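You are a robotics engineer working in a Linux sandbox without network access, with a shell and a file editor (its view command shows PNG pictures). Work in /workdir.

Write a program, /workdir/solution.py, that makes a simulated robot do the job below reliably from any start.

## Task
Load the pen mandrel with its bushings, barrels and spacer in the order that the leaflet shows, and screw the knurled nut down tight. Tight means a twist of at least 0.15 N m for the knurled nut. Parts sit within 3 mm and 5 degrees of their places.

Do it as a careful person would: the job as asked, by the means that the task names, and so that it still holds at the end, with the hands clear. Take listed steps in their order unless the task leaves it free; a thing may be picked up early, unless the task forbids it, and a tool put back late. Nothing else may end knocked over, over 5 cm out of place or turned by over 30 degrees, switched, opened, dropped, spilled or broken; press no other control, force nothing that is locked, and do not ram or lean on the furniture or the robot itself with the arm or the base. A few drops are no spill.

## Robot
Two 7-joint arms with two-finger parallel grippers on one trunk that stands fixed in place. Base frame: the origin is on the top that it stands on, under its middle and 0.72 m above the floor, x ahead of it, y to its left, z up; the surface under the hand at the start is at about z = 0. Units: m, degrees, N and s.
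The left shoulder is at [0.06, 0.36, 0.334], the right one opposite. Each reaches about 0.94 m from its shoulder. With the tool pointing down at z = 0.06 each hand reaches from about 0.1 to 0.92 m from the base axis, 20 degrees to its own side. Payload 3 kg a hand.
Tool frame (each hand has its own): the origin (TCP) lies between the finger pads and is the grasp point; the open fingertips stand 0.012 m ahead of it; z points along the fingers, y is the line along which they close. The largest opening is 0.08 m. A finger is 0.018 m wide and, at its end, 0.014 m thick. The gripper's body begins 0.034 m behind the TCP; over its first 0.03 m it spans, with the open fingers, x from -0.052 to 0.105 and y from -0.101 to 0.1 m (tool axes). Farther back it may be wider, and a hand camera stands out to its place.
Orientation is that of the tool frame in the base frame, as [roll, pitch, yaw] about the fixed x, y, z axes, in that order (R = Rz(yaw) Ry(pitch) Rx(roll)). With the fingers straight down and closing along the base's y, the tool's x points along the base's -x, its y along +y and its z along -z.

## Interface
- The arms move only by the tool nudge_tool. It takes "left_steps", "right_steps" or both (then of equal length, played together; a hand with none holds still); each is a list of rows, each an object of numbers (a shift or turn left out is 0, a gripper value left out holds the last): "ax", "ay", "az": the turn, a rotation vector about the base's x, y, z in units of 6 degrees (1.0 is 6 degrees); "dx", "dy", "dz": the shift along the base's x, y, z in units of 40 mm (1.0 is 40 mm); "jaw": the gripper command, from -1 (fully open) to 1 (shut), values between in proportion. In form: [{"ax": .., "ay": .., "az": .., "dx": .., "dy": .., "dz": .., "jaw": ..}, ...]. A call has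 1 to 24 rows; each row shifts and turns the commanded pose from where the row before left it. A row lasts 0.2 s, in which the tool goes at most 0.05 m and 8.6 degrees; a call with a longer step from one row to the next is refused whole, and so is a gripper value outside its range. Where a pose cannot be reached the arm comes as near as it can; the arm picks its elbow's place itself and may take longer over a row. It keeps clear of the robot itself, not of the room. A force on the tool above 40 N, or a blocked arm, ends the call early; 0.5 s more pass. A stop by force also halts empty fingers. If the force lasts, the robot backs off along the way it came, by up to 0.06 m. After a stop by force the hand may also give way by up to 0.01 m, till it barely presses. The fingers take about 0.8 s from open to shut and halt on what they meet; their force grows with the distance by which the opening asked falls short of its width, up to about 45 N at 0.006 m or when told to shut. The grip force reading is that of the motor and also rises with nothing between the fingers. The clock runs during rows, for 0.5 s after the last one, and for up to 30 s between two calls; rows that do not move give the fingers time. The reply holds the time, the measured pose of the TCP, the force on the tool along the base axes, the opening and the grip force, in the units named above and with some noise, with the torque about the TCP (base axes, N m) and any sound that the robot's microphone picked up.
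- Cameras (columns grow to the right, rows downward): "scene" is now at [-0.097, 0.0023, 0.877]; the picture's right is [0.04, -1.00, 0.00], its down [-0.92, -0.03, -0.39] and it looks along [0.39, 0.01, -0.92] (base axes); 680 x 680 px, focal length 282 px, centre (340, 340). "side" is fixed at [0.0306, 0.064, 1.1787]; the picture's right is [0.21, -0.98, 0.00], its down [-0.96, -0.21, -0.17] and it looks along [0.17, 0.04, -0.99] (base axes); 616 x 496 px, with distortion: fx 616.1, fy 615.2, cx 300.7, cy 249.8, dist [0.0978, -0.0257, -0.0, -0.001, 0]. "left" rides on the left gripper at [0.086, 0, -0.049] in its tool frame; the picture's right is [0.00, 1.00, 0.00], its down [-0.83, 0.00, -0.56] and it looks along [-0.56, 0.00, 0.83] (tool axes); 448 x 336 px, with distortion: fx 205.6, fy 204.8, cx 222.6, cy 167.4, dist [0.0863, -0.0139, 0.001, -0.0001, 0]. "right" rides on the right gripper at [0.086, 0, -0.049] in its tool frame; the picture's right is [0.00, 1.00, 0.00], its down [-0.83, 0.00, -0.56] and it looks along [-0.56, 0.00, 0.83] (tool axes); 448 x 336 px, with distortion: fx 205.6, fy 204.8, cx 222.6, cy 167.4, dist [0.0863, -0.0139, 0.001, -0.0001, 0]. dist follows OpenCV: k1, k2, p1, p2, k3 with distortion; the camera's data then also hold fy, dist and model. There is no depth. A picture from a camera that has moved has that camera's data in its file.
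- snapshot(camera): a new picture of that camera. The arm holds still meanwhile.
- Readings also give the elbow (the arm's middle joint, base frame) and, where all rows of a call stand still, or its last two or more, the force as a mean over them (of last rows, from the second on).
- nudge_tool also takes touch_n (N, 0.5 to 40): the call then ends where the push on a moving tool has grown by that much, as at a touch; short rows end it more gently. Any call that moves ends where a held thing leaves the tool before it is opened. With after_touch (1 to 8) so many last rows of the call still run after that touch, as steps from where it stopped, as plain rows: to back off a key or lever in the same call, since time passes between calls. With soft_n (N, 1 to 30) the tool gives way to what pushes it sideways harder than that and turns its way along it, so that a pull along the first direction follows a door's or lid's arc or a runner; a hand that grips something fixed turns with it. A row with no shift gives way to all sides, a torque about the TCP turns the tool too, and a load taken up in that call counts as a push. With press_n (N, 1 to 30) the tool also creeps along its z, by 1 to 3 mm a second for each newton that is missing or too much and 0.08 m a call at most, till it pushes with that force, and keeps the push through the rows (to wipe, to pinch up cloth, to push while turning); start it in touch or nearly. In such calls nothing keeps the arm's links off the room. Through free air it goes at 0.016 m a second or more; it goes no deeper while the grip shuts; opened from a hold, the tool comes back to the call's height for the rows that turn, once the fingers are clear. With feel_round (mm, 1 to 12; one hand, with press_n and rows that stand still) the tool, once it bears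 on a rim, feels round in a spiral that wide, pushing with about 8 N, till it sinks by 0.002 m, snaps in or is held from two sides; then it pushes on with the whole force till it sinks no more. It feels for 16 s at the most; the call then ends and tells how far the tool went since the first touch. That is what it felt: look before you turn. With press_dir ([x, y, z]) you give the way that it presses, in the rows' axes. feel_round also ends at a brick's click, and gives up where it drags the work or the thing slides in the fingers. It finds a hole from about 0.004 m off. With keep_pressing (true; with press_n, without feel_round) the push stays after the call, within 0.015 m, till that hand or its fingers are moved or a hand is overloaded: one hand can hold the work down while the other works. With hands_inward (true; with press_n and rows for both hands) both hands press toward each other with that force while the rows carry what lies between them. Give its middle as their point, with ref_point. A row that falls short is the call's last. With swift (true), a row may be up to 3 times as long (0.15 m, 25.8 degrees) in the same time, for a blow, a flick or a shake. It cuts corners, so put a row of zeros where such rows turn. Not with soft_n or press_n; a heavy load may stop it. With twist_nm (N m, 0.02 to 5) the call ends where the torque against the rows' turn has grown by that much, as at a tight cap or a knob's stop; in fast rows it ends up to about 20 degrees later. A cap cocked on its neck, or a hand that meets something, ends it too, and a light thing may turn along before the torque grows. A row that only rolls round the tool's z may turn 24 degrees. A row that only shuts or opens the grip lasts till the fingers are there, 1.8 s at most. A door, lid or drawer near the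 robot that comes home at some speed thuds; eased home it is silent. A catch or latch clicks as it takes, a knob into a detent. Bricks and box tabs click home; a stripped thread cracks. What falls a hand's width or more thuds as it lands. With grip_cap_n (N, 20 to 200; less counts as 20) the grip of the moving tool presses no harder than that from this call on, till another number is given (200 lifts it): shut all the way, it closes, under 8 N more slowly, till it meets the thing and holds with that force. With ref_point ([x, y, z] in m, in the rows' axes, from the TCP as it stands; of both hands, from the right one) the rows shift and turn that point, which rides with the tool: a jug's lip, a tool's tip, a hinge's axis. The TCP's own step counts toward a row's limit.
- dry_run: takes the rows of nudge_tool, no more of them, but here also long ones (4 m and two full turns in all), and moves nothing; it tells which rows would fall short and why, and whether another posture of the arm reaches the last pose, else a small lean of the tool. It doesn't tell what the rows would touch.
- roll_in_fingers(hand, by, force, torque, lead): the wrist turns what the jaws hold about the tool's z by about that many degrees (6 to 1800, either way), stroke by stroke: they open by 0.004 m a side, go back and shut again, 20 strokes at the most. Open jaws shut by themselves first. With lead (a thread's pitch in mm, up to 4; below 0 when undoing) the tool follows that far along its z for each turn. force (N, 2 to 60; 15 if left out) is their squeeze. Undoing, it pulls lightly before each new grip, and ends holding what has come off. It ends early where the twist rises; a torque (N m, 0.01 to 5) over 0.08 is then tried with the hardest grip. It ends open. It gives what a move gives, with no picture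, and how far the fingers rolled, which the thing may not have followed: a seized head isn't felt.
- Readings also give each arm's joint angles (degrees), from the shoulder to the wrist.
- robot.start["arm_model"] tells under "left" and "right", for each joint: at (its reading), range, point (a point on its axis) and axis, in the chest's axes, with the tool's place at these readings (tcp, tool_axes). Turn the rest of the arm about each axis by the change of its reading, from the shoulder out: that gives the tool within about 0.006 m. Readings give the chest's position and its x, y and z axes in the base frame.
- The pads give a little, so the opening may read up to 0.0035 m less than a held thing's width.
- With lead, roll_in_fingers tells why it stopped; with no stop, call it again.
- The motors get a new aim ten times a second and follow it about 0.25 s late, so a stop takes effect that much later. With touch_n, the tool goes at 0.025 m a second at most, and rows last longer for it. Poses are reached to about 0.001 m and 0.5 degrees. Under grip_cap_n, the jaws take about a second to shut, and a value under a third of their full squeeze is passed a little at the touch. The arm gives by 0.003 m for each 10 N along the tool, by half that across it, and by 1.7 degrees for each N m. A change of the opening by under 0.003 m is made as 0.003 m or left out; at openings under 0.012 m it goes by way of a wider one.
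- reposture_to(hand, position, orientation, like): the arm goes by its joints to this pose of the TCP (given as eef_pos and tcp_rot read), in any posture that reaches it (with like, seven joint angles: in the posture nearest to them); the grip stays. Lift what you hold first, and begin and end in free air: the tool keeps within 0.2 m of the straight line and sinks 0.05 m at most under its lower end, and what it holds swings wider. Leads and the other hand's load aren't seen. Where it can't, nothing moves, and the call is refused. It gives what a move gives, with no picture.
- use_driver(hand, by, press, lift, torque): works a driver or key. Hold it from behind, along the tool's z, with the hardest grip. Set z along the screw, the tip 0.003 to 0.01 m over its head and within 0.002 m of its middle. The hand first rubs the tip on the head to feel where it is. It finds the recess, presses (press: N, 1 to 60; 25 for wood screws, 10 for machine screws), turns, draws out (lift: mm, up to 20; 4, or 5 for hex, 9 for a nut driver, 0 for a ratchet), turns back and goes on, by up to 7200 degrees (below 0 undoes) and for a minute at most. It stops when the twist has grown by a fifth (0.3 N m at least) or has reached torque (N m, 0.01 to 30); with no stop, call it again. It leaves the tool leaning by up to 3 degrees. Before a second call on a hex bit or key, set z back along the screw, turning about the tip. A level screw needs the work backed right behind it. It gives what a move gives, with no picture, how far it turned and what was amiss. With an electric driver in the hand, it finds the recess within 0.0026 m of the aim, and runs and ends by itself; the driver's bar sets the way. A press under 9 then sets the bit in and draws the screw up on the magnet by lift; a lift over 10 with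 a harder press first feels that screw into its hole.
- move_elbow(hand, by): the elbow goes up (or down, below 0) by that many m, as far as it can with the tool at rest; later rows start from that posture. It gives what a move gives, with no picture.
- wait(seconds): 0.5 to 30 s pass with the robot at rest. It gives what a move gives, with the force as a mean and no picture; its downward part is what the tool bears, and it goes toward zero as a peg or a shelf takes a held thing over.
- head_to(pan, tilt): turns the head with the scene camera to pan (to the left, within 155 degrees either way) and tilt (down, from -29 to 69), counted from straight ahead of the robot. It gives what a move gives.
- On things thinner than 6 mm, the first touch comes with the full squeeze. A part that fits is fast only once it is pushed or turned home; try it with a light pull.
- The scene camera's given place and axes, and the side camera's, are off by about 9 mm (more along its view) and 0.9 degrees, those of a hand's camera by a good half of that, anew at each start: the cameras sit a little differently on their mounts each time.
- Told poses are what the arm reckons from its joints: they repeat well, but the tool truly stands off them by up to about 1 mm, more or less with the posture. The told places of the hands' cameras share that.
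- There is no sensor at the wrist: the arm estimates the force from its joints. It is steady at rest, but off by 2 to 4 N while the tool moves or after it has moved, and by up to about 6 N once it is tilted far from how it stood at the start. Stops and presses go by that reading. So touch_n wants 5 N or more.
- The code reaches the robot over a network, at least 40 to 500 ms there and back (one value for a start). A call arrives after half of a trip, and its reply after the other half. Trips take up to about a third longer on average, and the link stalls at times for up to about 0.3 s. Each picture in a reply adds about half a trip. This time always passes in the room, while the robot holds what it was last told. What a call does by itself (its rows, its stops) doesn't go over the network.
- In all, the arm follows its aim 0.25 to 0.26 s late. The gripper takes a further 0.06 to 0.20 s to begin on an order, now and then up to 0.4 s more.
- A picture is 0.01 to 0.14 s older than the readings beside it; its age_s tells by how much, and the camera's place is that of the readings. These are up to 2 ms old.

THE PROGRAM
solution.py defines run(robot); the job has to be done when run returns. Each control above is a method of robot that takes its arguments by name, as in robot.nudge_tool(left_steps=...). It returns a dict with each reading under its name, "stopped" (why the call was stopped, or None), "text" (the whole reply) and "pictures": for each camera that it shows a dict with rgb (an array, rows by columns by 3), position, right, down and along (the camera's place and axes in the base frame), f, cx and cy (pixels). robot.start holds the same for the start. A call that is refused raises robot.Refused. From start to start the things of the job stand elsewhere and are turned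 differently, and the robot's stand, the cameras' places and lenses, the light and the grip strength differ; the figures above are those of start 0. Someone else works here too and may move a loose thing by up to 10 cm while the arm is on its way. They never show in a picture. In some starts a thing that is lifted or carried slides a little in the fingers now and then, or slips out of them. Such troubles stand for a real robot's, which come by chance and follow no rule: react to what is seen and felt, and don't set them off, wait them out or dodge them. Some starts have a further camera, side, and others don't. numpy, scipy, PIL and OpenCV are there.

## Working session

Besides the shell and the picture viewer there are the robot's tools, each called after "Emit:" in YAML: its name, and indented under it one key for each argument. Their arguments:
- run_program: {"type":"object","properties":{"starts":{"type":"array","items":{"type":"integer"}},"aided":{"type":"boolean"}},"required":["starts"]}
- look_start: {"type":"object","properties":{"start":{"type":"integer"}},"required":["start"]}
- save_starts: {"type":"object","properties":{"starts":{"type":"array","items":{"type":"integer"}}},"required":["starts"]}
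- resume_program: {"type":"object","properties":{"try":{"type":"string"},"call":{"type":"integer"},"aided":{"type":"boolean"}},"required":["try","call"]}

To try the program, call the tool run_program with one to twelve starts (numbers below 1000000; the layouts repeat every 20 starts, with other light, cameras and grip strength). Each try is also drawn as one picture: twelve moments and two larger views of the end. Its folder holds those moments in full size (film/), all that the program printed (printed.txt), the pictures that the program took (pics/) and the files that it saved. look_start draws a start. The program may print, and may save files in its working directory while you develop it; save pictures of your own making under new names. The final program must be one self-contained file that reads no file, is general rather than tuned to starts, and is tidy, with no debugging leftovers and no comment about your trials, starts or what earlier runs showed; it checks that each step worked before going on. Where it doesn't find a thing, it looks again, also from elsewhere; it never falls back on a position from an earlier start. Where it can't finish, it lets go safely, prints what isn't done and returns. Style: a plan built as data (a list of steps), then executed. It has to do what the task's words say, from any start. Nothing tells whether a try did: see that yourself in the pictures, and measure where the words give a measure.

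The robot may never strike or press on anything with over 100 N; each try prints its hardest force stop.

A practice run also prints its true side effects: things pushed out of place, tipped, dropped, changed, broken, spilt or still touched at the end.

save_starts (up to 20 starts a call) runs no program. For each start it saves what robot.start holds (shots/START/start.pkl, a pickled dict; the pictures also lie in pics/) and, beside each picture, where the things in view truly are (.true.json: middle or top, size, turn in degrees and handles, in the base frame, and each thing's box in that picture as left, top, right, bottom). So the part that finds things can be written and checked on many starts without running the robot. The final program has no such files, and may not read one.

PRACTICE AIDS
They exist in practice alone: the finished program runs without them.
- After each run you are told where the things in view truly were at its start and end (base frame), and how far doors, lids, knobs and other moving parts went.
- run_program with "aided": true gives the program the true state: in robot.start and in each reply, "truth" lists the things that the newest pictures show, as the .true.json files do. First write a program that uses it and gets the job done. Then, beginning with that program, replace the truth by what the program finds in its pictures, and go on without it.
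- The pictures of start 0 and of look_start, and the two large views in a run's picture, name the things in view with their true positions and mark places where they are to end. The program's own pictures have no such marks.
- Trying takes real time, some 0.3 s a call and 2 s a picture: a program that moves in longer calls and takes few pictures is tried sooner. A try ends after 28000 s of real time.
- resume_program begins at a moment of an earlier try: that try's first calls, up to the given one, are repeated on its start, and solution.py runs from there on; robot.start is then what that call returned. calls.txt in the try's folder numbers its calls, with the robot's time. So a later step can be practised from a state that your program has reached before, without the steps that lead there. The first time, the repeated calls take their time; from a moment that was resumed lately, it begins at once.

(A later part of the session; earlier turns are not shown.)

```bash
cd /workdir && sed -n 275,290p src/50_job.py && cat src/25_scene.py src/27_calib.py src/30_parts.py
```

```text
            arm.set_opening(opening)
            raise Trouble(f"what the fingers shut on is not the {part.kind.name}")
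        self.held, arm.pace = Hold(arm, part), CARRYING_PACE
        arm.move(reach.above(pose, TRAVEL_HEIGHT - pose[2]))

    def check_hold(self):
        if self.held.lost or self.held.has_slid():
            raise Trouble(f"the {self.held.kind.name} has moved in the fingers")

    def free_spots(self, arm):
        """Places on the bench with much room round them, from which the loading hand can take a part."""
        spots = grid([0.29, self.rod[1] / 2], [0.16, 0.3], 0.02).reshape(-1, 3)
        tall = self.room(self.loader) + self.mandrel(ORDER)
        gap = np.min([distance(spots + height * UP, tall) for height in (0.02, 0.06, 0.11, 0.2)], axis=0)
        gap = np.minimum(gap, distance(spots + 0.01 * UP, [part.obstacle for part in self.parts]) * 1.8)
        merit = np.minimum(gap, 0.13) - 0.05 * np.linalg.norm(spots - self.rod, axis=1)


def frame(width, length, inset, count=12):
    """Points round a rectangle about the origin, that far inside its edges."""
    along = np.linspace(-0.45, 0.45, count)
    return np.concatenate([np.c_[0 * along + side * (width / 2 - inset), along * length] for side in (1, -1)]
                          + [np.c_[along * width, 0 * along + side * (length / 2 - inset)] for side in (1, -1)])


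def standing_out(view, image, inside, outside):
    """How much higher the image is at the inside points than at the outside ones."""
    inner, outer = view.project(inside), view.project(outside)
    step = sample(image, inner) - sample(image, outer)
    return np.mean(step * view.shows(inner) * view.shows(outer), -1)


def placed(points, places):
    """Points of a thing's own frame in the base frame, for each place [x, y, yaw] of the thing."""
    return points @ np.swapaxes(turn(UP, places[..., 2]), -1, -2) + places[..., None, :] * [1, 1, 0]


def find_foot(view, start=(0.27, 0.0, 0.0), steps=(0.01, 0.01, 15), counts=(22, 45, 6)):
    """The rough place [x, y, yaw] of the mandrel's foot, a wooden slab on the green bench."""
    bench = grid(start, 0.18, 0.01)
    bench = np.median(sample(view.redness, view.project(bench[view.sees(bench)])))
    wood = cv2.GaussianBlur(np.clip((view.redness - bench) / 0.4, 0, 1), (0, 0), 1)
    rings = [np.pad(frame(*FOOT[:2], inset * steps[0], 6), ((0, 0), (0, 1)), constant_values=FOOT[2]) for inset in (1.2, -1.4)]
    place, score = search(lambda places: standing_out(view, wood, *[placed(ring, places) for ring in rings]),
                          start, steps, counts, 4)
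    return place if score > 0.5 else None


def find_leaflet(views, start=(0.47, 0.0, 0.0), steps=(0.012, 0.015, 4), counts=(10, 32, 7)):
    """The place [x, y, yaw] of the lower edge of the leaflet, a white card that leans back."""
    slope = turn([0, 1, 0], LEAFLET_LEAN)
    rings = [(frame(LEAFLET_LENGTH, LEAFLET_WIDTH, inset) + [LEAFLET_LENGTH / 2, 0]) @ slope.T[[2, 1]]
             for inset in (0.006, -0.006)]
    whites = [cv2.GaussianBlur(np.log(cv2.morphologyEx(view.rgb.min(2), cv2.MORPH_CLOSE, np.ones((5, 5))) + 8), (0, 0), 1)
              for view in views]
    place, score = search(lambda places: sum(standing_out(view, white, *[placed(ring, places) for ring in rings])
                                             for view, white in zip(views, whites)), start, steps, counts)
    return place if score > 0.25 else None


def leaflet_obstacle(place):
    axes = turn(UP, place[2]) @ turn([0, 1, 0], LEAFLET_LEAN)
    return box(place * [1, 1, 0] + axes @ [0.06, 0, LEAFLET_LENGTH / 2], [0.12, LEAFLET_WIDTH, LEAFLET_LENGTH], axes, 0.004)


# ------------------------------------------------------------------------------------------
# Calibration: where a hand's camera sits, from its finger pads and the mandrel's foot
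# ------------------------------------------------------------------------------------------

PAD_FRONT, PAD_TOP = 0.0088, -0.0062                # a pad's faces, in the tool frame
PAD_FRONT_WIDTH, PAD_TOP_WIDTH = 0.0095, 0.0080


def pad_edges(view):
    """The edges between the dark pads and the light fingers, as pairs of end points."""
    front, top = view.opening / 2 + PAD_FRONT_WIDTH, view.opening / 2 + PAD_TOP_WIDTH
    edges = np.array([[[PAD_FRONT, front, 0.006], [PAD_FRONT, front, -0.004]],
                      [[0.006, top, PAD_TOP], [-0.006, top, PAD_TOP]]])
    return view.tcp + np.concatenate([edges[:, ::-1], edges * [1, -1, 1]]) @ view.tool.T


def foot_edges(place):
    """The upper edges of the foot, as pairs of end points."""
    corners = placed(np.array([[1, 1, 2], [-1, 1, 2], [-1, -1, 2], [1, -1, 2]]) * FOOT / 2, place)
    following = np.roll(corners, -1, 0)
    return np.stack([0.92 * corners + 0.08 * following, 0.08 * corners + 0.92 * following], 1)


def along_edges(view, edges):
    """Pixels along each edge, and the way to its right in the picture."""
    fractions = np.linspace(0, 1, 10)[:, None]
    pixels = view.project(edges[..., :1, :] * (1 - fractions) + edges[..., 1:, :] * fractions)
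    onward = np.gradient(pixels, axis=-2)
    return pixels, onward[..., ::-1] * [-1, 1] / (np.linalg.norm(onward, axis=-1, keepdims=True) + 1e-9)


def snap(view, image, edges, reach):
    """Where the image falls most steeply across each edge: pixels, their normals and the drop there."""
    pixels, normals = along_edges(view, edges)
    offsets = np.arange(-reach, reach + 0.01, 0.1)
    profiles = sample(image, pixels[..., None, :] + offsets[:, None] * normals[..., None, :])
    slopes = -10 * gaussian_filter1d(uniform_filter1d(profiles, 3, 1, mode="nearest"), 6, order=1, mode="nearest")
    best = offsets[slopes.argmax(-1)]
    return pixels + best[..., None] * normals, normals, slopes.max(-1) * view.shows(pixels) * (np.abs(best) < reach - 0.3)


def fit_camera(views, foot):
    """The mount of the camera that took these views, and the foot's place; None if they don't fit."""
    def pads_stand_out(shifts):
        total = 0
        for view in views:
            pixels, normals = along_edges(view, pad_edges(view) - (shifts @ view.axes.T)[:, None, None])
            sides = [sample(-view.light, pixels + step * normals) for step in (-8, -2.5, 2.5)]
            total = total + np.minimum(np.minimum(sides[0], sides[1]) - sides[2], 0.8).mean((1, 2))
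        return total

    def misses(values):
        result = [values[3:6] * 60]
        for view, (pads, sides) in zip(views, found):
            view.remount(values[:6])
            for edges, (pixels, normals, weights) in ((pad_edges(view), pads), (foot_edges(values[6:]), sides)):
                result.append((np.sum((along_edges(view, edges)[0] - pixels) * normals, -1) * weights).ravel())
        return np.concatenate(result)

    for view in views:
        view.remount(np.zeros(6))
    mount = np.r_[search(pads_stand_out, np.zeros(3), [0.002] * 3, [8] * 3)[0], 0, 0, 0]
    places = [find_foot(view.remount(mount), foot, [0.005, 0.005, 6], [12, 12, 3]) for view in views]
    if sum(place is not None for place in places) < 3:
        return None
    views, places = zip(*[(view, place) for view, place in zip(views, places) if place is not None])
    values = np.r_[mount, np.median(places, axis=0)]
    for reach in (5, 3, 2, 2):
        found = []
        for view in views:
            view.remount(values[:6])
            edges = foot_edges(values[6:])
            outline = np.cross(edges[:, 1] - edges[:, 0], view.place - edges[:, 0])[:, 2] > 0
            *pads, pad_drop = snap(view, -view.light, pad_edges(view), reach)
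            *sides, side_drop = snap(view, view.redness, edges, reach)
            found.append([(*pads, 0.4 * (pad_drop > 0.1)), (*sides, (side_drop > 0.05) & outline[:, None] & view.sees(edges).all(1)[:, None])])
        fit = least_squares(misses, values, loss="soft_l1", f_scale=0.3, x_scale=[1e-3] * 8 + [0.3])
        values = fit.x
    misfit = np.abs(fit.fun[fit.fun != 0])
    return (values[:6], values[6:]) if len(misfit) > 120 and np.median(misfit) < 0.3 else None


# ------------------------------------------------------------------------------------------
# Finding the parts
# ------------------------------------------------------------------------------------------

@dataclass(eq=False)
class Part:
    """A loose part. Its lean is 0 when it stands, 90 when its top points along its yaw, 180 on its head."""
    kind: Kind
    centre: np.ndarray
    yaw: float = 0.0
    lean: float = 0.0
    score: float = 0.0

    @property
    def axes(self):
        return turn(UP, self.yaw) @ turn([0, 1, 0], self.lean)

    @property
    def floor(self):
        """The height of what it rests on."""
        return self.centre[2] - self.kind.underside(self.axes[:, 2])

    @property
    def obstacle(self):
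        return box(self.centre, [self.kind.width, self.kind.width, self.kind.height], self.axes)


def prism_edges(width, low, high, sides):
    """A prism's lower, upper and upright edges, each as its ends and the normals of the faces that meet in it."""
    normals = heading(np.arange(sides) * 360 / sides)
    before = np.roll(normals, 1, 0)
    corners = (normals + before) * width / 2 / (1 + normals[0] @ before[0])
    following, up = np.roll(corners, -1, 0), np.tile(UP, (sides, 1))
    return [np.stack(edge, 1) for edge in ((corners + low * UP, following + low * UP, normals, -up),
                                           (corners + high * UP, following + high * UP, normals, up),
                                           (corners + low * UP, corners + high * UP, normals, before))]


@cache
def shape_of(kind):
    """In a part's own frame: pieces of its edges [middle, extent, normal, other normal] and
    points of its skin [point, normal]."""
    half, sides = kind.height / 2, 4 if kind.square else 14
    edges = prism_edges(kind.width, kind.hub - half, half, sides)
    rims = prism_edges(BORE, -half, half, 8)[:2] + prism_edges(HUB_WIDTH, -half, half, 10)[:bool(kind.hub)]
    edges = np.concatenate(edges + [rim[:, [0, 1, 3, 3]] for rim in rims])
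    pieces = []
    for a, b, *normals in edges:
        count = int(np.linalg.norm(b - a) / 0.0075) + 1
        pieces += [[a + (b - a) * (i + 0.5) / count, (b - a) / count, *normals] for i in range(count)]
    around = heading(np.arange(0, 360, 90 if kind.square else 45))
    skin = ([[out * (kind.width + BORE) / 4 + end * half * UP, end * UP] for out in around for end in (1, -1)]
            + [[out * kind.width / 2 + along * half * UP, out] for out in around for along in (-0.4, 0.4)])
    return np.array(pieces), np.array(skin)


CONTRAST_WEIGHTS = np.float32([1, 2.5, 1.5])    # of lightness, redness and yellowness


def edge_evidence(view, centres, pieces, reach):
    """For each placing: the contrast across its edges and the tint just outside its outline, with weights."""
    points = centres[:, None] + pieces[:, :, 0]
    smooth = np.abs(np.sum(pieces[0, :, 2] * pieces[0, :, 3], -1) - 0.9) < 0.05
    one, other = np.einsum("hpk,hpnk->nhp", view.place - points, pieces[:, :, 2:]) > 0
    starts, ends = view.project(points - pieces[:, :, 1] / 2), view.project(points + pieces[:, :, 1] / 2)
    middles, lengths = (starts + ends) / 2, np.linalg.norm(ends - starts, axis=-1) + 1e-6
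    outward = (ends - starts)[..., ::-1] * [-1, 1] / lengths[..., None]
    outward *= np.sign(np.sum(outward * (middles - view.project(centres)[:, None]), -1, keepdims=True))
    step = max(0.9, reach * view.focal[0] / np.linalg.norm(view.place - centres[0]))
    inner, outer, beyond = [sample(view.layers, middles + out * outward) for out in (-step, step, step + 1.5)]
    clear = inner[..., 3] * outer[..., 3]
    contrast = np.sqrt((inner - outer)[..., :3] ** 2 @ CONTRAST_WEIGHTS ** 2)
    tint = np.sqrt(beyond[..., 1:3] ** 2 @ CONTRAST_WEIGHTS[1:] ** 2)
    return [(clear * np.log1p(contrast / 0.15), lengths * np.where(smooth, one ^ other, one | other) * (0.15 + 0.85 * clear)),
            (np.minimum(tint, 0.35), lengths * (one ^ other) * beyond[..., 3])]


def face_evidence(view, kind, centres, skin, bores):
    """For each placing: how far what faces upward is from the kind's colour, and how far a bore that
    should show fails to or one shows where none should, with weights."""
    spots = centres[:, None] + skin[:, :, 0]
    seen = sample(view.layers, view.project(spots))
    facing = np.einsum("hpk,hpk->hp", view.place - spots, skin[:, :, 1]) > 0
    weights = facing * seen[..., 3] * np.maximum(skin[:, :, 1, 2], 0)
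    miss = np.sum(((seen[..., :3] - kind.colour) / kind.colour_spread) ** 2, -1)
    mouth = sample(view.layers, view.project(centres + bores * np.sign(bores[:, 2:]) * kind.height / 2))
    rim = np.r_[[[0, 0, 0]], heading(np.arange(0, 360, 45)) @ view.axes.T * (kind.width + BORE) / 4]
    middle = sample(view.layers, view.project(centres[:, None] + rim))[..., 0]
    amiss = np.where(np.abs(bores[:, 2:]) > 0.7, mouth[:, :1] - seen[..., 0] + 0.2, middle[:, 1:].min(1)[:, None] - middle[:, :1])
    return [(np.log1p(miss / 2) - 1, weights), (np.clip(amiss, 0, 0.6), weights * mouth[:, 3:])]


def likeness(kind, centres, axes, views, reach):
    """How well parts with these centres and axes fit the views, their edges to within the reach.
    A true part scores 1 or more."""
    pieces, skin = [(shape.reshape(-1, 3) @ np.swapaxes(axes, -1, -2)).reshape((-1,) + shape.shape) for shape in shape_of(kind)]
    sums = sum(np.array([[np.sum(values * weights, 1), weights.sum(1)] for values, weights in
                         edge_evidence(view, centres, pieces, reach) + face_evidence(view, kind, centres, skin, axes[..., 2])])
               for view in views)
    contrast, tint, miscolour, wrong_bore = sums[:, 0] / (sums[:, 1] + [[5], [1], [0.5], [0.5]])
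    return contrast - tint - 0.3 * miscolour - 1.2 * wrong_bore - 0.2


def best_views(views, point, count=3):
    """The views that show a point from near and from above, the best first."""
    ring = point + 0.009 * heading(np.arange(0, 360, 45))
    merits = [(view.place[2] / np.linalg.norm(view.place - point) ** 2, sample(view.layers, view.project(ring))[:, 3].mean(), view)
              for view in views if np.linalg.norm((view.place - point)[:2]) < min(0.3, 1.8 * view.place[2])]
    return [view for merit, clear, view in sorted(merits, key=lambda m: -m[0] * m[1]) if clear > 0.7][:count]


def fit_part(part, views, span, turns=False):
    """The part moved by up to the span, and if told so turned at will, to where it fits the views best."""
    def score(reach):
        return lambda places: likeness(part.kind, np.c_[places[:, :2], np.full(len(places), part.centre[2])],
                                       turn(UP, places[:, 2]) @ turn([0, 1, 0], part.lean), views, reach)

    period = (360 if part.kind.hub else 180) if 0 < part.lean < 180 else 90 * part.kind.square
    step, yaw_step = (0.004, 12) if span > 0.01 else (0.002, 12 if part.kind.square else 22.5)
    count, yaw_count = int(np.ceil(span / step)), int(np.ceil(period / yaw_step / 2)) if turns else int(period > 0)
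    place, value = search(score(0.7 * step), [*part.centre[:2], part.yaw], [step, step, yaw_step], [count, count, yaw_count], 1)
    while step > 0.0004 and value > 0.4:
        step, yaw_step = step / 2.5, yaw_step / 2.5
        place, value = search(score(max(0.7 * step, 0.0006)), place, [step, step, yaw_step], [2, 2, 2 * (period > 0)], 1)
    return replace(part, centre=np.r_[place[:2], part.centre[2]], yaw=place[2], score=value)


def oddness(view):
    """How much each pixel differs from its surroundings."""
    window = 2 * int(0.04 * view.focal[0] / view.place[2] / 4) + 1
    small = np.uint8(np.clip(view.layers[2::4, 2::4, :3] * view.layers[2::4, 2::4, 3:] * 80 + 128, 0, 255))
    around = cv2.resize((np.float32(cv2.medianBlur(small, window)) - 128) / 80, view.size)
    return np.sqrt((view.layers[..., :3] - around) ** 2 @ CONTRAST_WEIGHTS ** 2)


def find_spots(views, points):
    """The points of a grid, 2 mm apart, at which something small stands out in the views; the clearest first."""
    total = weight = 0.0
    for view in views:
        pixels = view.project(points)
        clear = sample(view.layers, pixels)[..., 3] * (view.place[2] / np.linalg.norm(points - view.place, axis=-1)) ** 3
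        total, weight = total + clear * np.minimum(sample(oddness(view), pixels), 0.8), weight + clear
    roomy = cv2.erode(np.uint8(weight > 0.01), cv2.getStructuringElement(cv2.MORPH_ELLIPSE, (9, 9)))
    total, weight = [cv2.GaussianBlur(layer, (0, 0), 1.6) for layer in (total, weight)]
    odd = cv2.GaussianBlur(total / (weight + 0.15), (0, 0), 1.2) * roomy
    peaks = (odd == maximum_filter(odd, 9)) & (odd > 0.17)
    return points[peaks][np.argsort(-odd[peaks])]


def guesses_at(spot, floor, kinds, views):
    """Parts of each kind and in each posture that might be at a spot, fitted to the views."""
    views = best_views(views, spot)
    if not views:
        return []
    patch = grid(spot, 0.004, 0.002, spot[2])
    colour = np.median([sample(view.layers, view.project(patch)) for view in views], axis=(0, 1, 2))
    guesses = []
    for kind in kinds:
        if np.linalg.norm(((colour[:3] - kind.colour) / kind.colour_spread)[1:]) < 3.2:
            for lean in (0, 90, 180)[:2 + bool(kind.hub)]:
                rest = np.r_[spot[:2], floor + (kind.width if lean == 90 else kind.height) / 2]
                guesses.append(fit_part(Part(kind, rest, 0, lean), views, (0.028 if lean else 0.016) if kind.square else 0.006, True))
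    return guesses


LEAST_SCORE, UNSEEN_SCORE, KNOWN_BONUS = 0.7, 1.1, 0.25
LEAN_BONUS = {0: 0.08, 90: -0.06, 180: 0.05}    # in doubt, a part stands


def find_parts(views, points, wanted, known):
    """The loose parts of the wanted kinds: those known before, where the views bear them out or
    don't show their places, and those newly seen at the points of a grid."""
    ranked = []
    for part in known:
        others = grown([other.obstacle for other in known if other is not part], 0.005)
        showing = [view for view in best_views(views, part.centre) if not hidden(view.place, part.centre, others)]
        part = fit_part(part, showing, 0.004) if showing else part
        rank = part.score + LEAN_BONUS[part.lean] + KNOWN_BONUS / len(showing) ** 2 if showing else UNSEEN_SCORE
        ranked.append((rank, part))
    doubtful = [np.r_[part.centre[:2], part.floor + 0.010] for part in known if part.lean]
    for spot in doubtful + list(find_spots(views, points)):
        if not any(part.score > 1.25 and distance(spot, [part.obstacle]) < 0.002 for _, part in ranked[len(known):]):
            ranked += [(guess.score + LEAN_BONUS[guess.lean], guess)
                       for guess in guesses_at(spot, spot[2] - 0.010, set(wanted), views)]
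    places = []     # for each place, the best guess of all and the best of each kind
    for rank, part in sorted(ranked, key=lambda entry: -entry[0]):
        core = part.centre + np.outer([-0.3, 0, 0.3], part.axes[:, 2]) * part.kind.height
        eyes = [] if part in known else [view.place for view in best_views(views, part.centre)]
        taken = [guesses for leader, guesses in places if distance(core, [leader.obstacle]).min() < part.kind.width / 4]
        if taken:
            taken[0].setdefault(part.kind, (rank, part))
        elif not eyes or not all(hidden(eye, part.centre, grown([leader.obstacle for leader, _ in places], 0.005)) for eye in eyes):
            places.append((part, {part.kind: (rank, part)}))
    gains = np.array([[max(guesses.get(kind, [0])[0] - LEAST_SCORE, 0) for _, guesses in places] for kind in wanted])
    return [places[place][1][wanted[slot]][1] for slot, place in zip(*linear_sum_assignment(gains, maximize=True))
            if gains[slot, place] > 0]


def outline_on_rod(view, kind, lower_end):
    """The contrast at the fainter of the two flanks that a part would show on the rod in a view from the side."""
    across = np.cross(UP, view.place - lower_end)
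    offsets = np.arange(kind.width / 2 - 0.002, kind.width / 2 * (1.42 if kind.square else 1) + 0.0021, 0.0005)
    line = lower_end + np.linspace(0.002, kind.height - 0.001, 12)[:, None] * UP
    points = line + np.multiply.outer([offsets, -offsets], across / np.linalg.norm(across))[:, :, None]
    colours = sample(view.layers, view.project(points))[..., :3]
    contrast = np.sqrt((colours[:, 4:] - colours[:, :-4]) ** 2 @ CONTRAST_WEIGHTS ** 2)
    return np.median(contrast, axis=2).max(1).min()


def nut_height(view, rod):
    """The height of the nut's lower end on the rod, from a view close by; None if the view doesn't show it."""
    centre, score = search(lambda centres: likeness(NUT, centres, np.tile(np.eye(3), (len(centres), 1, 1)), [view], 0.0007),
                           rod + ROD_TOP * UP, [0.001] * 3, [2, 2, 9], 2)
    return centre[2] - NUT.height / 2 if score > LEAST_SCORE else None
```

```bash
cd /workdir && cat dev/log.py dev/sum.py dev/sim.py dev/ed.py dev/mk.sh dev/t11.py
```

```text
# ---- development wrapper -------------------------------------------------------------------
import time, pickle, sys, os
np.set_printoptions(precision=4,suppress=True,linewidth=200)
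DEV=dict(views=[],n=0,t0=time.time(),out=None)
import builtins
def print(*a):
    builtins.print(*a,file=DEV['out'],flush=True)
def _things(r):
    t=r.get('truth') or []
    return t['things'] if isinstance(t,dict) else t
def _short(r):
    return ' | '.join(l for l in r['text'].split('\n') if not l.startswith(('left','right','chest','head','clock','truth')))[:500]
_call=Link.call
def call(self,control,**a):
    r=_call(self,control,**a); h=a.get('hand') or ('left' if 'left_steps' in a else 'right'); DEV['n']+=1; DEV['last']=r
    if control not in('snapshot','dry_run'):
        f=sys._getframe(1); who=[]
        while f and len(who)<9: who.append(f.f_code.co_name); f=f.f_back
        who=[w for w in who if w in Job.__dict__][:1]
        print('  %3d'%DEV['n'],control[:4],h[0],*who,*['%s=%s'%(k,v) for k,v in a.items() if k in('touch_n','press_n','twist_nm','by')],np.round(np.array(r[h+'_eef_pos'])*1e3,1).tolist(),r[h+'_tcp_rot'],'F',r[h+'_contact_force'],'Tz',r[h+'_torque'][2],'w',r[h+'_gripper_width'],'t',r['clock'],_short(r))
    return r
Link.call=call
_look=Arm.look
def look(self):
    v=_look(self); v.truth=_things(DEV['last']); f=sys._getframe(1); job=DEV['job']
    pic=DEV['last']['pictures'][self.side]
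    DEV['views'].append(dict(n=DEV['n'],who=f.f_code.co_name,side=self.side,pic={k:x for k,x in pic.items() if k!='rgb'},png=cv2.imencode('.png',pic['rgb'])[1],tcp=v.tcp,opening=v.opening,camera_place=self.camera_place,camera_axes=self.camera_axes,mount=self.mount.copy(),truth=v.truth,
        held=job.held and job.held.kind.name,loaded=[k.name for k in job.loaded],joints={a.side:a.joints for a in job.arms},foot=job.foot,leaflet=job.leaflet))
    if job.held and v.truth:
        t=[x for x in v.truth if job.held.kind.name in x['name'] and np.linalg.norm(np.array(x['centre'])-v.tcp)<.05]
        if t: print('      HELD',t[0]['centre'],t[0]['yaw'],t[0]['tilt'],'off model mm',np.round((np.array(t[0]['centre'])-v.tcp)@v.tool*1e3-job.held.centre*1e3,1))
    return v
Arm.look=look
_init=Job.__init__
def init(self,robot): _init(self,robot); DEV['job']=self
Job.__init__=init
_plan=Job.plan
def plan(self,arm,poses,*a,**k):
    t=time.time(); r=_plan(self,arm,poses,*a,**k)
    print('      plan',arm.side,sys._getframe(1).f_code.co_name,len(poses),r and (r.pose.round(3).tolist(),'gap %.0f merit %.0f'%(r.clearance*1e3,r.merit)),'%.1fs'%(time.time()-t)); return r
Job.plan=plan
_carry=carry_out
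import traceback
def _traced(f):
    def g(*a):
        try: return f(*a)
        except Trouble: raise
        except Exception: print('BUG',traceback.format_exc()); raise
    return g
Job.recover=_traced(Job.recover)
def carry_out(job,step):
    print('STEP',step.title); return _carry(job,replace(step,action=_traced(step.action)))
_update=Job.update
def update(self,views):
    _update(self,views); t=getattr(views[-1],'truth',None) if views else None; bad=[]
    for p in self.parts:
        c=[np.linalg.norm(np.array(x['centre'])-p.centre) for x in t or [] if p.kind.name in x['name']]
        if not c or min(c)>.003 or p.lean: bad.append('%s %s lean %d s %.2f%s'%(p.kind.name.split()[-2:][0],(p.centre*1e3).round().astype(int).tolist(),p.lean,p.score,' OFF %.0f'%(min(c)*1e3) if c and min(c)>.003 else '' if c else ' ?'))
    bad=[b for b in bad if not b.endswith('?') or 'lean 0' not in b]
    if bad or self.missing(): print('      PARTS',bad,'missing',[k.name for k in self.missing()])
Job.update=update
_cw=Job.check_way
def check_way(self,arm,way,obs):
    g=arm.gaps_along(way,obs)
    if g.min()<0: print('   WAY',np.array(way),(g*1e3).round(),[(p.kind.name,p.centre) for p in self.parts])
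    return _cw(self,arm,way,obs)
Job.check_way=check_way
_stroke=Job.stroke
def stroke(self):
    t=_stroke(self); print('   twists',np.array(t),self.loader.reading('finger_force'),self.loader.joints); return t
Job.stroke=stroke
_outline=outline_on_rod
def outline_on_rod(*a):
    r=_outline(*a); print('   outline %.2f'%r); return r
_nh=nut_height
def nut_height(*a):
    r=_nh(*a); print('   nut height',r); return r
_slid=Hold.has_slid
_run=run
def run(robot):
    DEV.update(views=[],n=0,t0=time.time(),out=open('log.txt','w'))
    try: _run(robot)
    finally:
        pickle.dump(dict(views=DEV['views'],start={k:v for k,v in robot.start.items() if k not in('pictures',)}),open('views.pkl','wb')); print('real s',int(time.time()-DEV['t0']))
        builtins.print(open('log.txt').read().split('\n')[-3][:200])
import sys,re
"""sum.py run [from to] : compact listing"""
name=sys.argv[1]; lo,hi=(int(sys.argv[2]),int(sys.argv[3])) if len(sys.argv)>3 else (0,10**9); full=len(sys.argv)>4
n=0
import os
for l in open([f for f in (f'/workdir/runs/{name}/log.txt',f'/workdir/runs/{name}/printed.txt') if os.path.exists(f)][0]):
    l=l.rstrip(); m=re.match(r' +(\d+) (\w+) (\w) (\w+)',l)
    if m: n=int(m.group(1))
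    if not lo<=n<=hi or not l.strip(' \t.'): continue
    if not full and (l.startswith('STEP') or 'outline' in l and float(l.split()[1])>.2 or 'held thing left' in l and not m): continue
    l=re.sub(r' F \[[^]]*\] Tz \S+','',l) if not os.environ.get('F') else l
    l=l.replace('the force on the tool changed by as much as was asked','TOUCH').replace('the held thing left the tool','SLIP').replace('did not get where it was sent','...'); l=re.sub(r'stopped in row (\d+) \(\w+ hand\):',r'row \1',l)
    l=re.sub(r' ?\|? ?stops so far: \d+(, the hardest at \d+ N)?','',l).replace('; the commanded pose is now the measured one','')
    if m:
        tail=re.sub(r'.* t [\d.]+','',l).strip()
        if full or (tail and tail!='heard: thud' and not ('TOUCH' in tail and re.search('load|start_nut|put_down',l))): print(l[:200])
    elif 'HELD' in l:
        if full or max(abs(float(x)) for x in re.findall(r'-?[\d.]+',l.split('mm')[1]))>1.5: print(n,l.strip())
    elif 'PARTS' in l:
        if full or 'OFF' in l: print(n,l.strip()[:200])
    elif 'twists' in l and not full: pass
    elif l.strip().startswith('plan'):
        if (full and 'free_spots' not in l) or not re.search('calibrate|scan|withdraw|free_spots|is_on_rod|best_take|reach_for|choose_spot',l): print(n,l.strip()[5:].replace("'",''))
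    elif not l.startswith("CHECKP"): print(n,l[:200])
from data import *
class FakeRobot:
    class Refused(Exception): pass
    def __init__(s,n): s.start=pickle.load(open(f'/workdir/shots/{n%40}/start.pkl','rb'))
def put(job,arm,joints):
    joints=np.array(joints,float)
    tcp,tool,_,_=arm.chain.forward(joints); r=dict(job.link.readings)
    r[arm.side+'_eef_pos']=tcp; r[arm.side+'_tcp_rot']=Rotation.from_matrix(tool).as_euler('xyz',degrees=True); r[arm.side+'_joint angles']=joints
    job.link.readings=r; arm.last_yaw=(joints[0]+joints[2]-joints[6])*(1 if arm.side=='right' else -1); arm.last_yaw=arm.pose[3]
def job_at(name,n):
    st,V=load_run(name); v=[v for v in V if v.n<=n][-1]; s=int(name.split('start')[1])
    job=Job(FakeRobot(s)); job.foot,job.leaflet=v.r['foot'],v.r['leaflet']
    for a in job.arms: put(job,a,v.r['joints'][a.side])
    job.loaded=[[k for k in KINDS if k.name==x][0] for x in v.r['loaded']]
    return job,V,v
def nearest(centres,radii,obs):
    g=np.array([distance(centres,[o])-radii for o in obs]); i=np.unravel_index(g.argmin(),g.shape); return 'gap %.1f mm obstacle %d %s sphere %s'%(g.min()*1e3,i[0],obs[i[0]][0],i[1:])
def sub(f,a,b):
    f={'h':'src/00_head.py','g':'src/10_geom.py','v':'src/20_view.py','s':'src/25_scene.py','c':'src/27_calib.py','p':'src/30_parts.py','a':'src/40_arm.py','r':'src/45_grasps.py','j':'src/50_job.py'}.get(f,f)
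    f='/workdir/'+f; s=open(f).read(); assert s.count(a)==1,(f,s.count(a),a); open(f,'w').write(s.replace(a,b))
def cut(f,a,z,b):
    """replace from the start of a up to (not including) z"""
    f={'h':'src/00_head.py','g':'src/10_geom.py','v':'src/20_view.py','s':'src/25_scene.py','c':'src/27_calib.py','p':'src/30_parts.py','a':'src/40_arm.py','r':'src/45_grasps.py','j':'src/50_job.py'}.get(f,f)
    f='/workdir/'+f; s=open(f).read(); assert s.count(a)==1,(f,s.count(a),a); i=s.index(a); j=s.index(z,i+1) if z else len(s); open(f,'w').write(s[:i]+b+s[j:])
#!/bin/bash
cd /workdir; cat src/*.py "$@" > solution.py && python -c "import solution" && python -m pyflakes solution.py 2>/dev/null | head
from sim import *
import json
"""planner-only walk through a layout"""
def setup(s):
    job=Job(FakeRobot(s)); T=json.load(open(f'shots/{s}/pics/000_scene.true.json'))['things']
    job.foot=np.array({4:[.2,.1,0],5:[.2,.1,0],1:[.2,0,0],3:[.2,0,0],14:[.2,0,0],15:[.2,-.05,0]}.get(s%20,[.25,.15,0]))
    allT=[t for k in (s%20,s%20+20) for f in glob.glob(f'shots/{k}/pics/*.true.json') for t in json.load(open(f))['things']]
    L=[x for x in allT if 'leaflet' in x['name']]; L=L[0] if L else dict(centre=[.594,.052,0] if s==0 else [.56,.15,0],yaw=-93)
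    job.leaflet=np.r_[(np.array(L['centre'])-heading(L['yaw']+90)*.0945)[:2],L['yaw']+90]
    P=[]
    for p in true_parts(allT):
        if not any(np.linalg.norm(p.centre-q.centre)<.01 for q in P): P.append(p)
    job.parts=P
    job.loader=min(job.arms,key=lambda arm: abs(np.linalg.norm((job.rod-arm.chain.shoulder)[:2])-0.48))
    for a in job.arms: put(job,a,a.parked)
    return job
if __name__=='__main__':
  def short(k): return k.name.split()[-2 if k.square else 0][:5]
  def txt(t): return '%s%s%d/t%d/g%d'%('' if t.for_rod else '*',t.arm.side[0],t.reach.merit,t.reach.pose[4],t.reach.clearance*1e3) if t else 'NONE'
  for s in map(int,sys.argv[1:]):
    job=setup(s); out=[]; t0=time.time(); state={}
    def pick(t): job.parts.remove(t.part); state['t']=t; out.append(short(t.part.kind)+':'+txt(t))
    def put_down(tilt):
        t=state['t']; sp=job.free_spots(t.arm); out.append('->%s(%d)'%(sp[0][:2].round(2),len(sp))); job.parts.append(Part(t.part.kind,sp[0]+t.part.kind.height/2*UP,20))
    job.pick,job.put_down,job.carry_to_rod,job.seek=pick,put_down,lambda tilt:True,lambda f:None
    job.make_room(); out.append('|')
    for k in ORDER:
        try: job.fetch(k)
        except Trouble as e: out.append('!!!'+str(e)); job.parts=[p for p in job.parts if p.kind is not k]
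        job.loaded.append(k)
    print(s,job.loader.side,' '.join(out),'%ds'%(time.time()-t0),flush=True)
```

```bash
cd /workdir && for r in 037_start12 037_start14; do echo "=== $r"; python dev/sum.py $r | cut -c1-220 | head -70; done
```

```text
=== 037_start12
82 Could not load the steel bushing: the steel bushing has moved in the fingers.
  155 nudg r pick [341.0, 176.3, 192.4] [179.9, -20.0, -129.9] w 0.0 t 302.5 heard: thud | row 9 SLIP
170 Could not load the brass bushing: the brass bushing has moved in the fingers.
  175 nudg r put_down [348.4, -24.1, 182.2] [180.0, -30.0, 150.0] w 0.0 t 342.8 heard: thud | row 4 SLIP
  238 nudg r pick [132.7, 123.0, 105.9] [-180.0, -10.0, -164.2] w 0.0 t 470.5 row 4 SLIP
241 Could not load the short maple barrel: the right hand ...: it fell short.
243 Could not load the short maple barrel: the right hand ...: it fell short.
245 Could not load the short maple barrel: the right hand ...: it fell short.
247 Could not load the short maple barrel: the right hand ...: it fell short.
249 Could not load the short maple barrel: the right hand ...: it fell short.
251 Could not load the short maple barrel: the right hand ...: it fell short.
253 Could not load the short maple barrel: the right hand ...: it fell short.
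255 Could not load the short maple barrel: the right hand ...: it fell short.
257 Could not load the short maple barrel: the right hand ...: it fell short.
259 Could not load the short maple barrel: the right hand ...: it fell short.
261 Could not load the short maple barrel: the right hand ...: it fell short.
263 Could not load the short maple barrel: the right hand ...: it fell short.
265 Could not load the short maple barrel: the right hand ...: it fell short.
271 Not done: load the short maple barrel; load the steel bushing; load the spacer; start the nut on the thread; screw the nut down tight; take the hands clear.
271 real s 852
=== 037_start14
  157 nudg r pick [264.9, 206.1, 89.1] [180.0, 10.1, -110.0] w 0.0 t 358.1 row 4 SLIP
253 Could not load the steel bushing: the steel bushing has moved in the fingers.
258 HELD [0.431, -0.257, 0.046] -83.0 0 off model mm [ 3.8  0.1 -2.8]
268    outline 0.06
295    outline 0.19
315 Could not load the spacer: the spacer has moved in the fingers.
321 HELD [0.204, 0.18, 0.059] 24.0 0 off model mm [13.4  0.4 -8.6]
331    outline 0.04
  374 nudg l pick [142.4, -107.5, 117.4] [-180.0, -19.8, 110.0] w 0.0 t 808.7 row 5 SLIP
  388 nudg l pick [142.7, -107.7, 95.1] [-180.0, -19.8, 109.9] w 0.0 t 832.0 row 4 SLIP
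391 Could not start the nut on the thread: the left hand ...: it fell short.
393 Could not start the nut on the thread: the left hand ...: it fell short.
395 Could not start the nut on the thread: the left hand ...: it fell short.
397 Could not start the nut on the thread: the left hand ...: it fell short.
399 Could not start the nut on the thread: the left hand ...: it fell short.
401 Could not start the nut on the thread: the left hand ...: it fell short.
403 Could not start the nut on the thread: the left hand ...: it fell short.
405 Could not start the nut on the thread: the left hand ...: it fell short.
407 Could not start the nut on the thread: the left hand ...: it fell short.
409 Could not start the nut on the thread: the left hand ...: it fell short.
411 Could not start the nut on the thread: the left hand ...: it fell short.
413 Could not start the nut on the thread: the left hand ...: it fell short.
419 Not done: start the nut on the thread; screw the nut down tight; take the hands clear.
419 real s 1280
```

```bash
cd /workdir && for r in 037_start5 037_start9; do echo "=== $r"; python dev/sum.py $r | cut -c1-220 | head -90; done
```

```text
=== 037_start5
   79 nudg r go [260.8, -23.0, 255.1] [179.8, 15.2, -82.0] w 0.0 t 180.9 heard: thud | row 14 SLIP
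120 HELD [0.319, -0.079, 0.237] -91.0 0 off model mm [1.7 0.4 1.3]
122 HELD [0.243, 0.1, 0.236] -90.0 0 off model mm [1.  0.8 1.8]
  128 nudg r thread_on touch_n=10 [200.3, 100.5, 233.2] [179.9, -49.9, 179.9] w 0.0209 t 278.7 row 6 TOUCH; the commanded pose now lies on the row's line, as far along as the tool got
128 HELD [0.198, 0.101, 0.215] -90.0 0 off model mm [1.7 0.5 1.1]
132 HELD [0.2, 0.1, 0.209] -90.0 0 off model mm [ 1.7 -0.   1.4]
146    WAY [[ 0.1679  0.1728  0.1035 80.      0.    ]
146  [ 0.1679  0.1908  0.0135 80.      0.    ]] [ 45.  44.  44.  43.  40.  39.  39.  39.  39.  36.  34.  33.  31.  29.  28.  27.  27.  27.  26.  26.  26.  25.  25.  24.  19.  14.   9.   4.  -1.  -6. -10. 
146 Could not load the brass bushing: the right hand's way is not free.
154 Could not load the brass bushing: the right hand ...: it fell short.
159 Could not load the brass bushing: reposture_to was refused: it found no way there; nothing moved.
166    WAY [[ 0.1673  0.1725  0.1035 80.      0.    ]
166  [ 0.1673  0.1905  0.0135 80.      0.    ]] [ 47.  47.  46.  42.  40.  39.  38.  38.  39.  36.  34.  33.  32.  30.  29.  28.  28.  27.  27.  27.  26.  26.  23.  18.  12.   6.   1.  -5. -10. -16. -21. 
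166 Could not load the brass bushing: the right hand's way is not free.
173 Could not load the brass bushing: the right hand ...: it fell short.
178 Could not load the brass bushing: reposture_to was refused: it found no way there; nothing moved.
181 Could not load the brass bushing: the right hand ...: it fell short.
185 Could not load the brass bushing: the right hand ...: it fell short.
188 Could not load the brass bushing: the right hand ...: it fell short.
191 Could not load the brass bushing: the right hand ...: it fell short.
194 Could not load the brass bushing: the right hand ...: it fell short.
  238 nudg r pick [165.3, 236.2, 136.7] [-180.0, 39.9, -34.4] w 0.0 t 583.0 row 6 SLIP
243 Could not load the short maple barrel: the right hand ...: it fell short.
254 Could not load the short maple barrel: the right hand ...: it fell short.
257 Could not load the short maple barrel: the right hand ...: it fell short.
264 Could not load the short maple barrel: reposture_to was refused: it found no way there; nothing moved.
269    WAY [[ 0.1197  0.1695  0.111  69.468   0.    ]
269  [ 0.1197  0.189   0.0135 69.468   0.    ]] [ 8.  9. 10. 11. 11. 10. 10. 10. 10. 10. 10. 10.  9. 10. 10. 11. 11. 11. 11. 11. 11. 11. 11. 11. 11. 12. 13. 14. 12.  7.  3. -1.] [('short maple barrel', ar
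269 Could not load the short maple barrel: the right hand's way is not free.
  309 nudg r put_down [333.9, -49.9, 68.4] [179.8, 40.2, -0.3] w 0.0 t 795.9 row 10 SLIP
312 PARTS ['spacer [146, -133, 8] lean 90 s 1.44 OFF 5', 'knurled [144, -33, 12] lean 90 s 1.47 OFF 9'] missing ['short maple barrel']
  339 nudg r pick [345.1, -111.9, 89.2] [179.9, -40.1, 127.4] w 0.0 t 851.5 row 4 SLIP
430 HELD [0.208, 0.114, 0.243] 127.0 0 off model mm [-0.5  0.6  1.7]
430 Could not load the spacer: the spacer has moved in the fingers.
445    outline 0.04
620    nut height 0.179
624 The mandrel is loaded and the nut is tight.
624 real s 1942
=== 037_start9
73 PARTS ['steel [193, 165, 6] lean 90 s 1.35 OFF 3'] missing []
75 PARTS ['steel [193, 165, 6] lean 90 s 1.35 OFF 3'] missing []
77 PARTS ['steel [193, 165, 6] lean 90 s 1.35 OFF 3'] missing []
84 Could not load the steel bushing: the steel bushing has moved in the fingers.
   88 nudg r put_down [289.9, -44.5, 196.0] [-179.9, -0.1, -119.9] w 0.0 t 216.2 heard: thud | row 3 SLIP
91 PARTS ['steel [192, 168, 6] lean 90 s 1.28 OFF 6'] missing []
95    outline 0.07
99 PARTS ['steel [191, 169, 6] lean 90 s 1.26 OFF 7'] missing []
101 PARTS ['steel [191, 169, 6] lean 90 s 1.26 OFF 7'] missing []
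103 PARTS ['steel [191, 169, 6] lean 90 s 1.26 OFF 7'] missing []
126 PARTS ['steel [191, 169, 6] lean 90 s 1.26 OFF 7'] missing []
128 PARTS ['steel [191, 169, 6] lean 90 s 1.26 OFF 7'] missing []
130 PARTS ['steel [191, 169, 6] lean 90 s 1.26 OFF 7'] missing []
156 PARTS ['steel [191, 169, 6] lean 90 s 1.26 OFF 7'] missing []
158 PARTS ['steel [191, 169, 6] lean 90 s 1.26 OFF 7'] missing []
160 PARTS ['steel [191, 169, 6] lean 90 s 1.26 OFF 7'] missing []
  164 nudg r pick [347.1, 147.6, 142.9] [-180.0, 20.0, -10.2] w 0.0 t 385.7 row 7 SLIP
167 PARTS ['steel [191, 169, 6] lean 90 s 1.26 OFF 7', 'spacer [260, 302, 6] lean 0 s 1.19 OFF 3'] missing []
171 PARTS ['steel [191, 169, 6] lean 90 s 1.26 OFF 7', 'spacer [260, 302, 6] lean 0 s 1.19 OFF 3'] missing []
173 PARTS ['steel [191, 169, 6] lean 90 s 1.26 OFF 7', 'spacer [260, 302, 6] lean 0 s 1.19 OFF 3'] missing []
175 PARTS ['steel [191, 169, 6] lean 90 s 1.26 OFF 7', 'spacer [260, 302, 6] lean 0 s 1.19 OFF 3'] missing []
  181 nudg r go [319.7, 192.7, 255.1] [179.9, -9.7, -155.7] w 0.0 t 426.2 heard: thud | row 7 SLIP
188    outline 0.07
200 Could not load the brass bushing: the brass bushing has moved in the fingers.
205 HELD [0.29, -0.034, 0.041] 80.0 180 off model mm [-2.5  0.3  1.3]
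214 PARTS ['steel [192, 168, 6] lean 90 s 1.29 OFF 6'] missing []
216 PARTS ['steel [192, 170, 6] lean 90 s 0.98 OFF 8'] missing []
218 PARTS ['steel [192, 170, 6] lean 90 s 0.98 OFF 8'] missing []
238 PARTS ['steel [192, 170, 6] lean 90 s 0.98 OFF 8'] missing []
240 PARTS ['steel [192, 170, 6] lean 90 s 0.98 OFF 8'] missing []
242 PARTS ['steel [192, 170, 6] lean 90 s 0.98 OFF 8'] missing []
  246 nudg r pick [363.6, 249.3, 248.0] [-179.9, 20.1, -32.3] w 0.0 t 571.7 heard: thud | row 11 SLIP
249 PARTS ['steel [192, 170, 6] lean 90 s 0.98 OFF 8'] missing ['short maple barrel']
275 HELD [0.29, -0.044, 0.046] -120.0 90 off model mm [-2.4  0.2 -0.5]
284 PARTS ['maple [290, -43, 10] lean 90 s 1.28', 'steel [189, 168, 6] lean 90 s 1.26 OFF 6'] missing []
286 PARTS ['maple [291, -43, 10] lean 90 s 1.34', 'steel [189, 168, 6] lean 90 s 1.08 OFF 6'] missing []
292 Could not load the short maple barrel: the short maple barrel has moved in the fingers.
296 HELD [0.302, -0.033, 0.045] -45.0 90 off model mm [-3.3 -0.   1.6]
  337 nudg r go [290.6, 6.1, 255.3] [179.9, -0.1, -89.8] w 0.0 t 801.0 heard: thud | row 4 SLIP
339 PARTS ['steel [190, 166, 6] lean 90 s 1.19 OFF 5'] missing []
344    outline 0.02
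348 PARTS ['steel [191, 168, 6] lean 90 s 1.29 OFF 6'] missing []
350 PARTS ['steel [192, 168, 6] lean 90 s 1.02 OFF 6'] missing []
352 PARTS ['steel [192, 168, 6] lean 90 s 1.02 OFF 6'] missing []
376 Could not load the steel bushing: the steel bushing is not as it was last seen.
384 PARTS ['spacer [254, 298, 8] lean 90 s 1.20 OFF 6'] missing []
386 PARTS ['spacer [254, 298, 8] lean 90 s 1.20 OFF 6'] missing []
390 Could not load the steel bushing: the steel bushing has moved in the fingers.
396 HELD [0.292, -0.046, 0.041] 173.0 0 off model mm [-0.3 -0.   2.4]
402 PARTS ['spacer [254, 298, 8] lean 90 s 1.20 OFF 6'] missing []
407 PARTS ['spacer [254, 298, 8] lean 90 s 1.20 OFF 6'] missing []
409 PARTS ['spacer [254, 298, 8] lean 90 s 1.20 OFF 6'] missing []
411 PARTS ['spacer [254, 298, 8] lean 90 s 1.20 OFF 6'] missing []
422 Could not load the steel bushing: the steel bushing has moved in the fingers.
433 PARTS ['spacer [254, 298, 8] lean 90 s 1.20 OFF 6'] missing []
437    outline 0.06
441 PARTS ['spacer [254, 298, 8] lean 90 s 1.20 OFF 6'] missing []
443 PARTS ['spacer [254, 298, 8] lean 90 s 1.20 OFF 6'] missing []
445 PARTS ['spacer [254, 298, 8] lean 90 s 1.20 OFF 6'] missing []
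454 Could not load the steel bushing: the steel bushing has moved in the fingers.
465 PARTS ['spacer [254, 298, 8] lean 90 s 1.20 OFF 6'] missing []
469    outline 0.05
473 PARTS ['spacer [254, 298, 8] lean 90 s 1.20 OFF 6'] missing []
475 PARTS ['spacer [254, 298, 8] lean 90 s 1.20 OFF 6'] missing []
477 PARTS ['spacer [254, 298, 8] lean 90 s 1.20 OFF 6'] missing []
481 Could not load the steel bushing: the steel bushing has moved in the fingers.
492 PARTS ['spacer [254, 298, 8] lean 90 s 1.20 OFF 6'] missing []
495 PARTS ['spacer [254, 298, 8] lean 90 s 1.20 OFF 6'] missing []
497 PARTS ['spacer [254, 298, 8] lean 90 s 1.20 OFF 6'] missing []
499 PARTS ['spacer [254, 298, 8] lean 90 s 1.20 OFF 6'] missing []
503 Could not load the steel bushing: the steel bushing has moved in the fingers.
513 PARTS ['spacer [254, 298, 8] lean 90 s 1.20 OFF 6'] missing []
516 PARTS ['spacer [254, 298, 8] lean 90 s 1.20 OFF 6'] missing []
518 PARTS ['spacer [254, 298, 8] lean 90 s 1.20 OFF 6'] missing []
520 PARTS ['spacer [254, 298, 8] lean 90 s 1.20 OFF 6'] missing []
524 Could not load the steel bushing: the steel bushing has moved in the fingers.
529 HELD [0.289, -0.046, 0.044] 159.0 0 off model mm [ 1.7  0.4 -0.6]
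535 PARTS ['spacer [254, 298, 8] lean 90 s 1.20 OFF 6'] missing []
538 PARTS ['spacer [254, 298, 8] lean 90 s 1.20 OFF 6'] missing []
540 PARTS ['spacer [254, 298, 8] lean 90 s 1.20 OFF 6'] missing []
542 PARTS ['spacer [254, 298, 8] lean 90 s 1.20 OFF 6'] missing []
548 HELD [0.251, 0.152, 0.247] -174.0 0 off model mm [-1.4 -0.7  1.9]
554 HELD [0.25, 0.15, 0.187] -173.0 3 off model mm [-0.4  0.3  1.9]
554 Could not load the steel bushing: the steel bushing has moved in the fingers.
565 PARTS ['spacer [254, 298, 8] lean 90 s 1.20 OFF 6'] missing []
569    outline 0.07
573 PARTS ['spacer [254, 298, 8] lean 90 s 1.20 OFF 6'] missing []
575 PARTS ['spacer [254, 298, 8] lean 90 s 1.20 OFF 6'] missing []
577 PARTS ['spacer [254, 298, 8] lean 90 s 1.20 OFF 6'] missing []
589 Could not load the steel bushing: the steel bushing has moved in the fingers.
```

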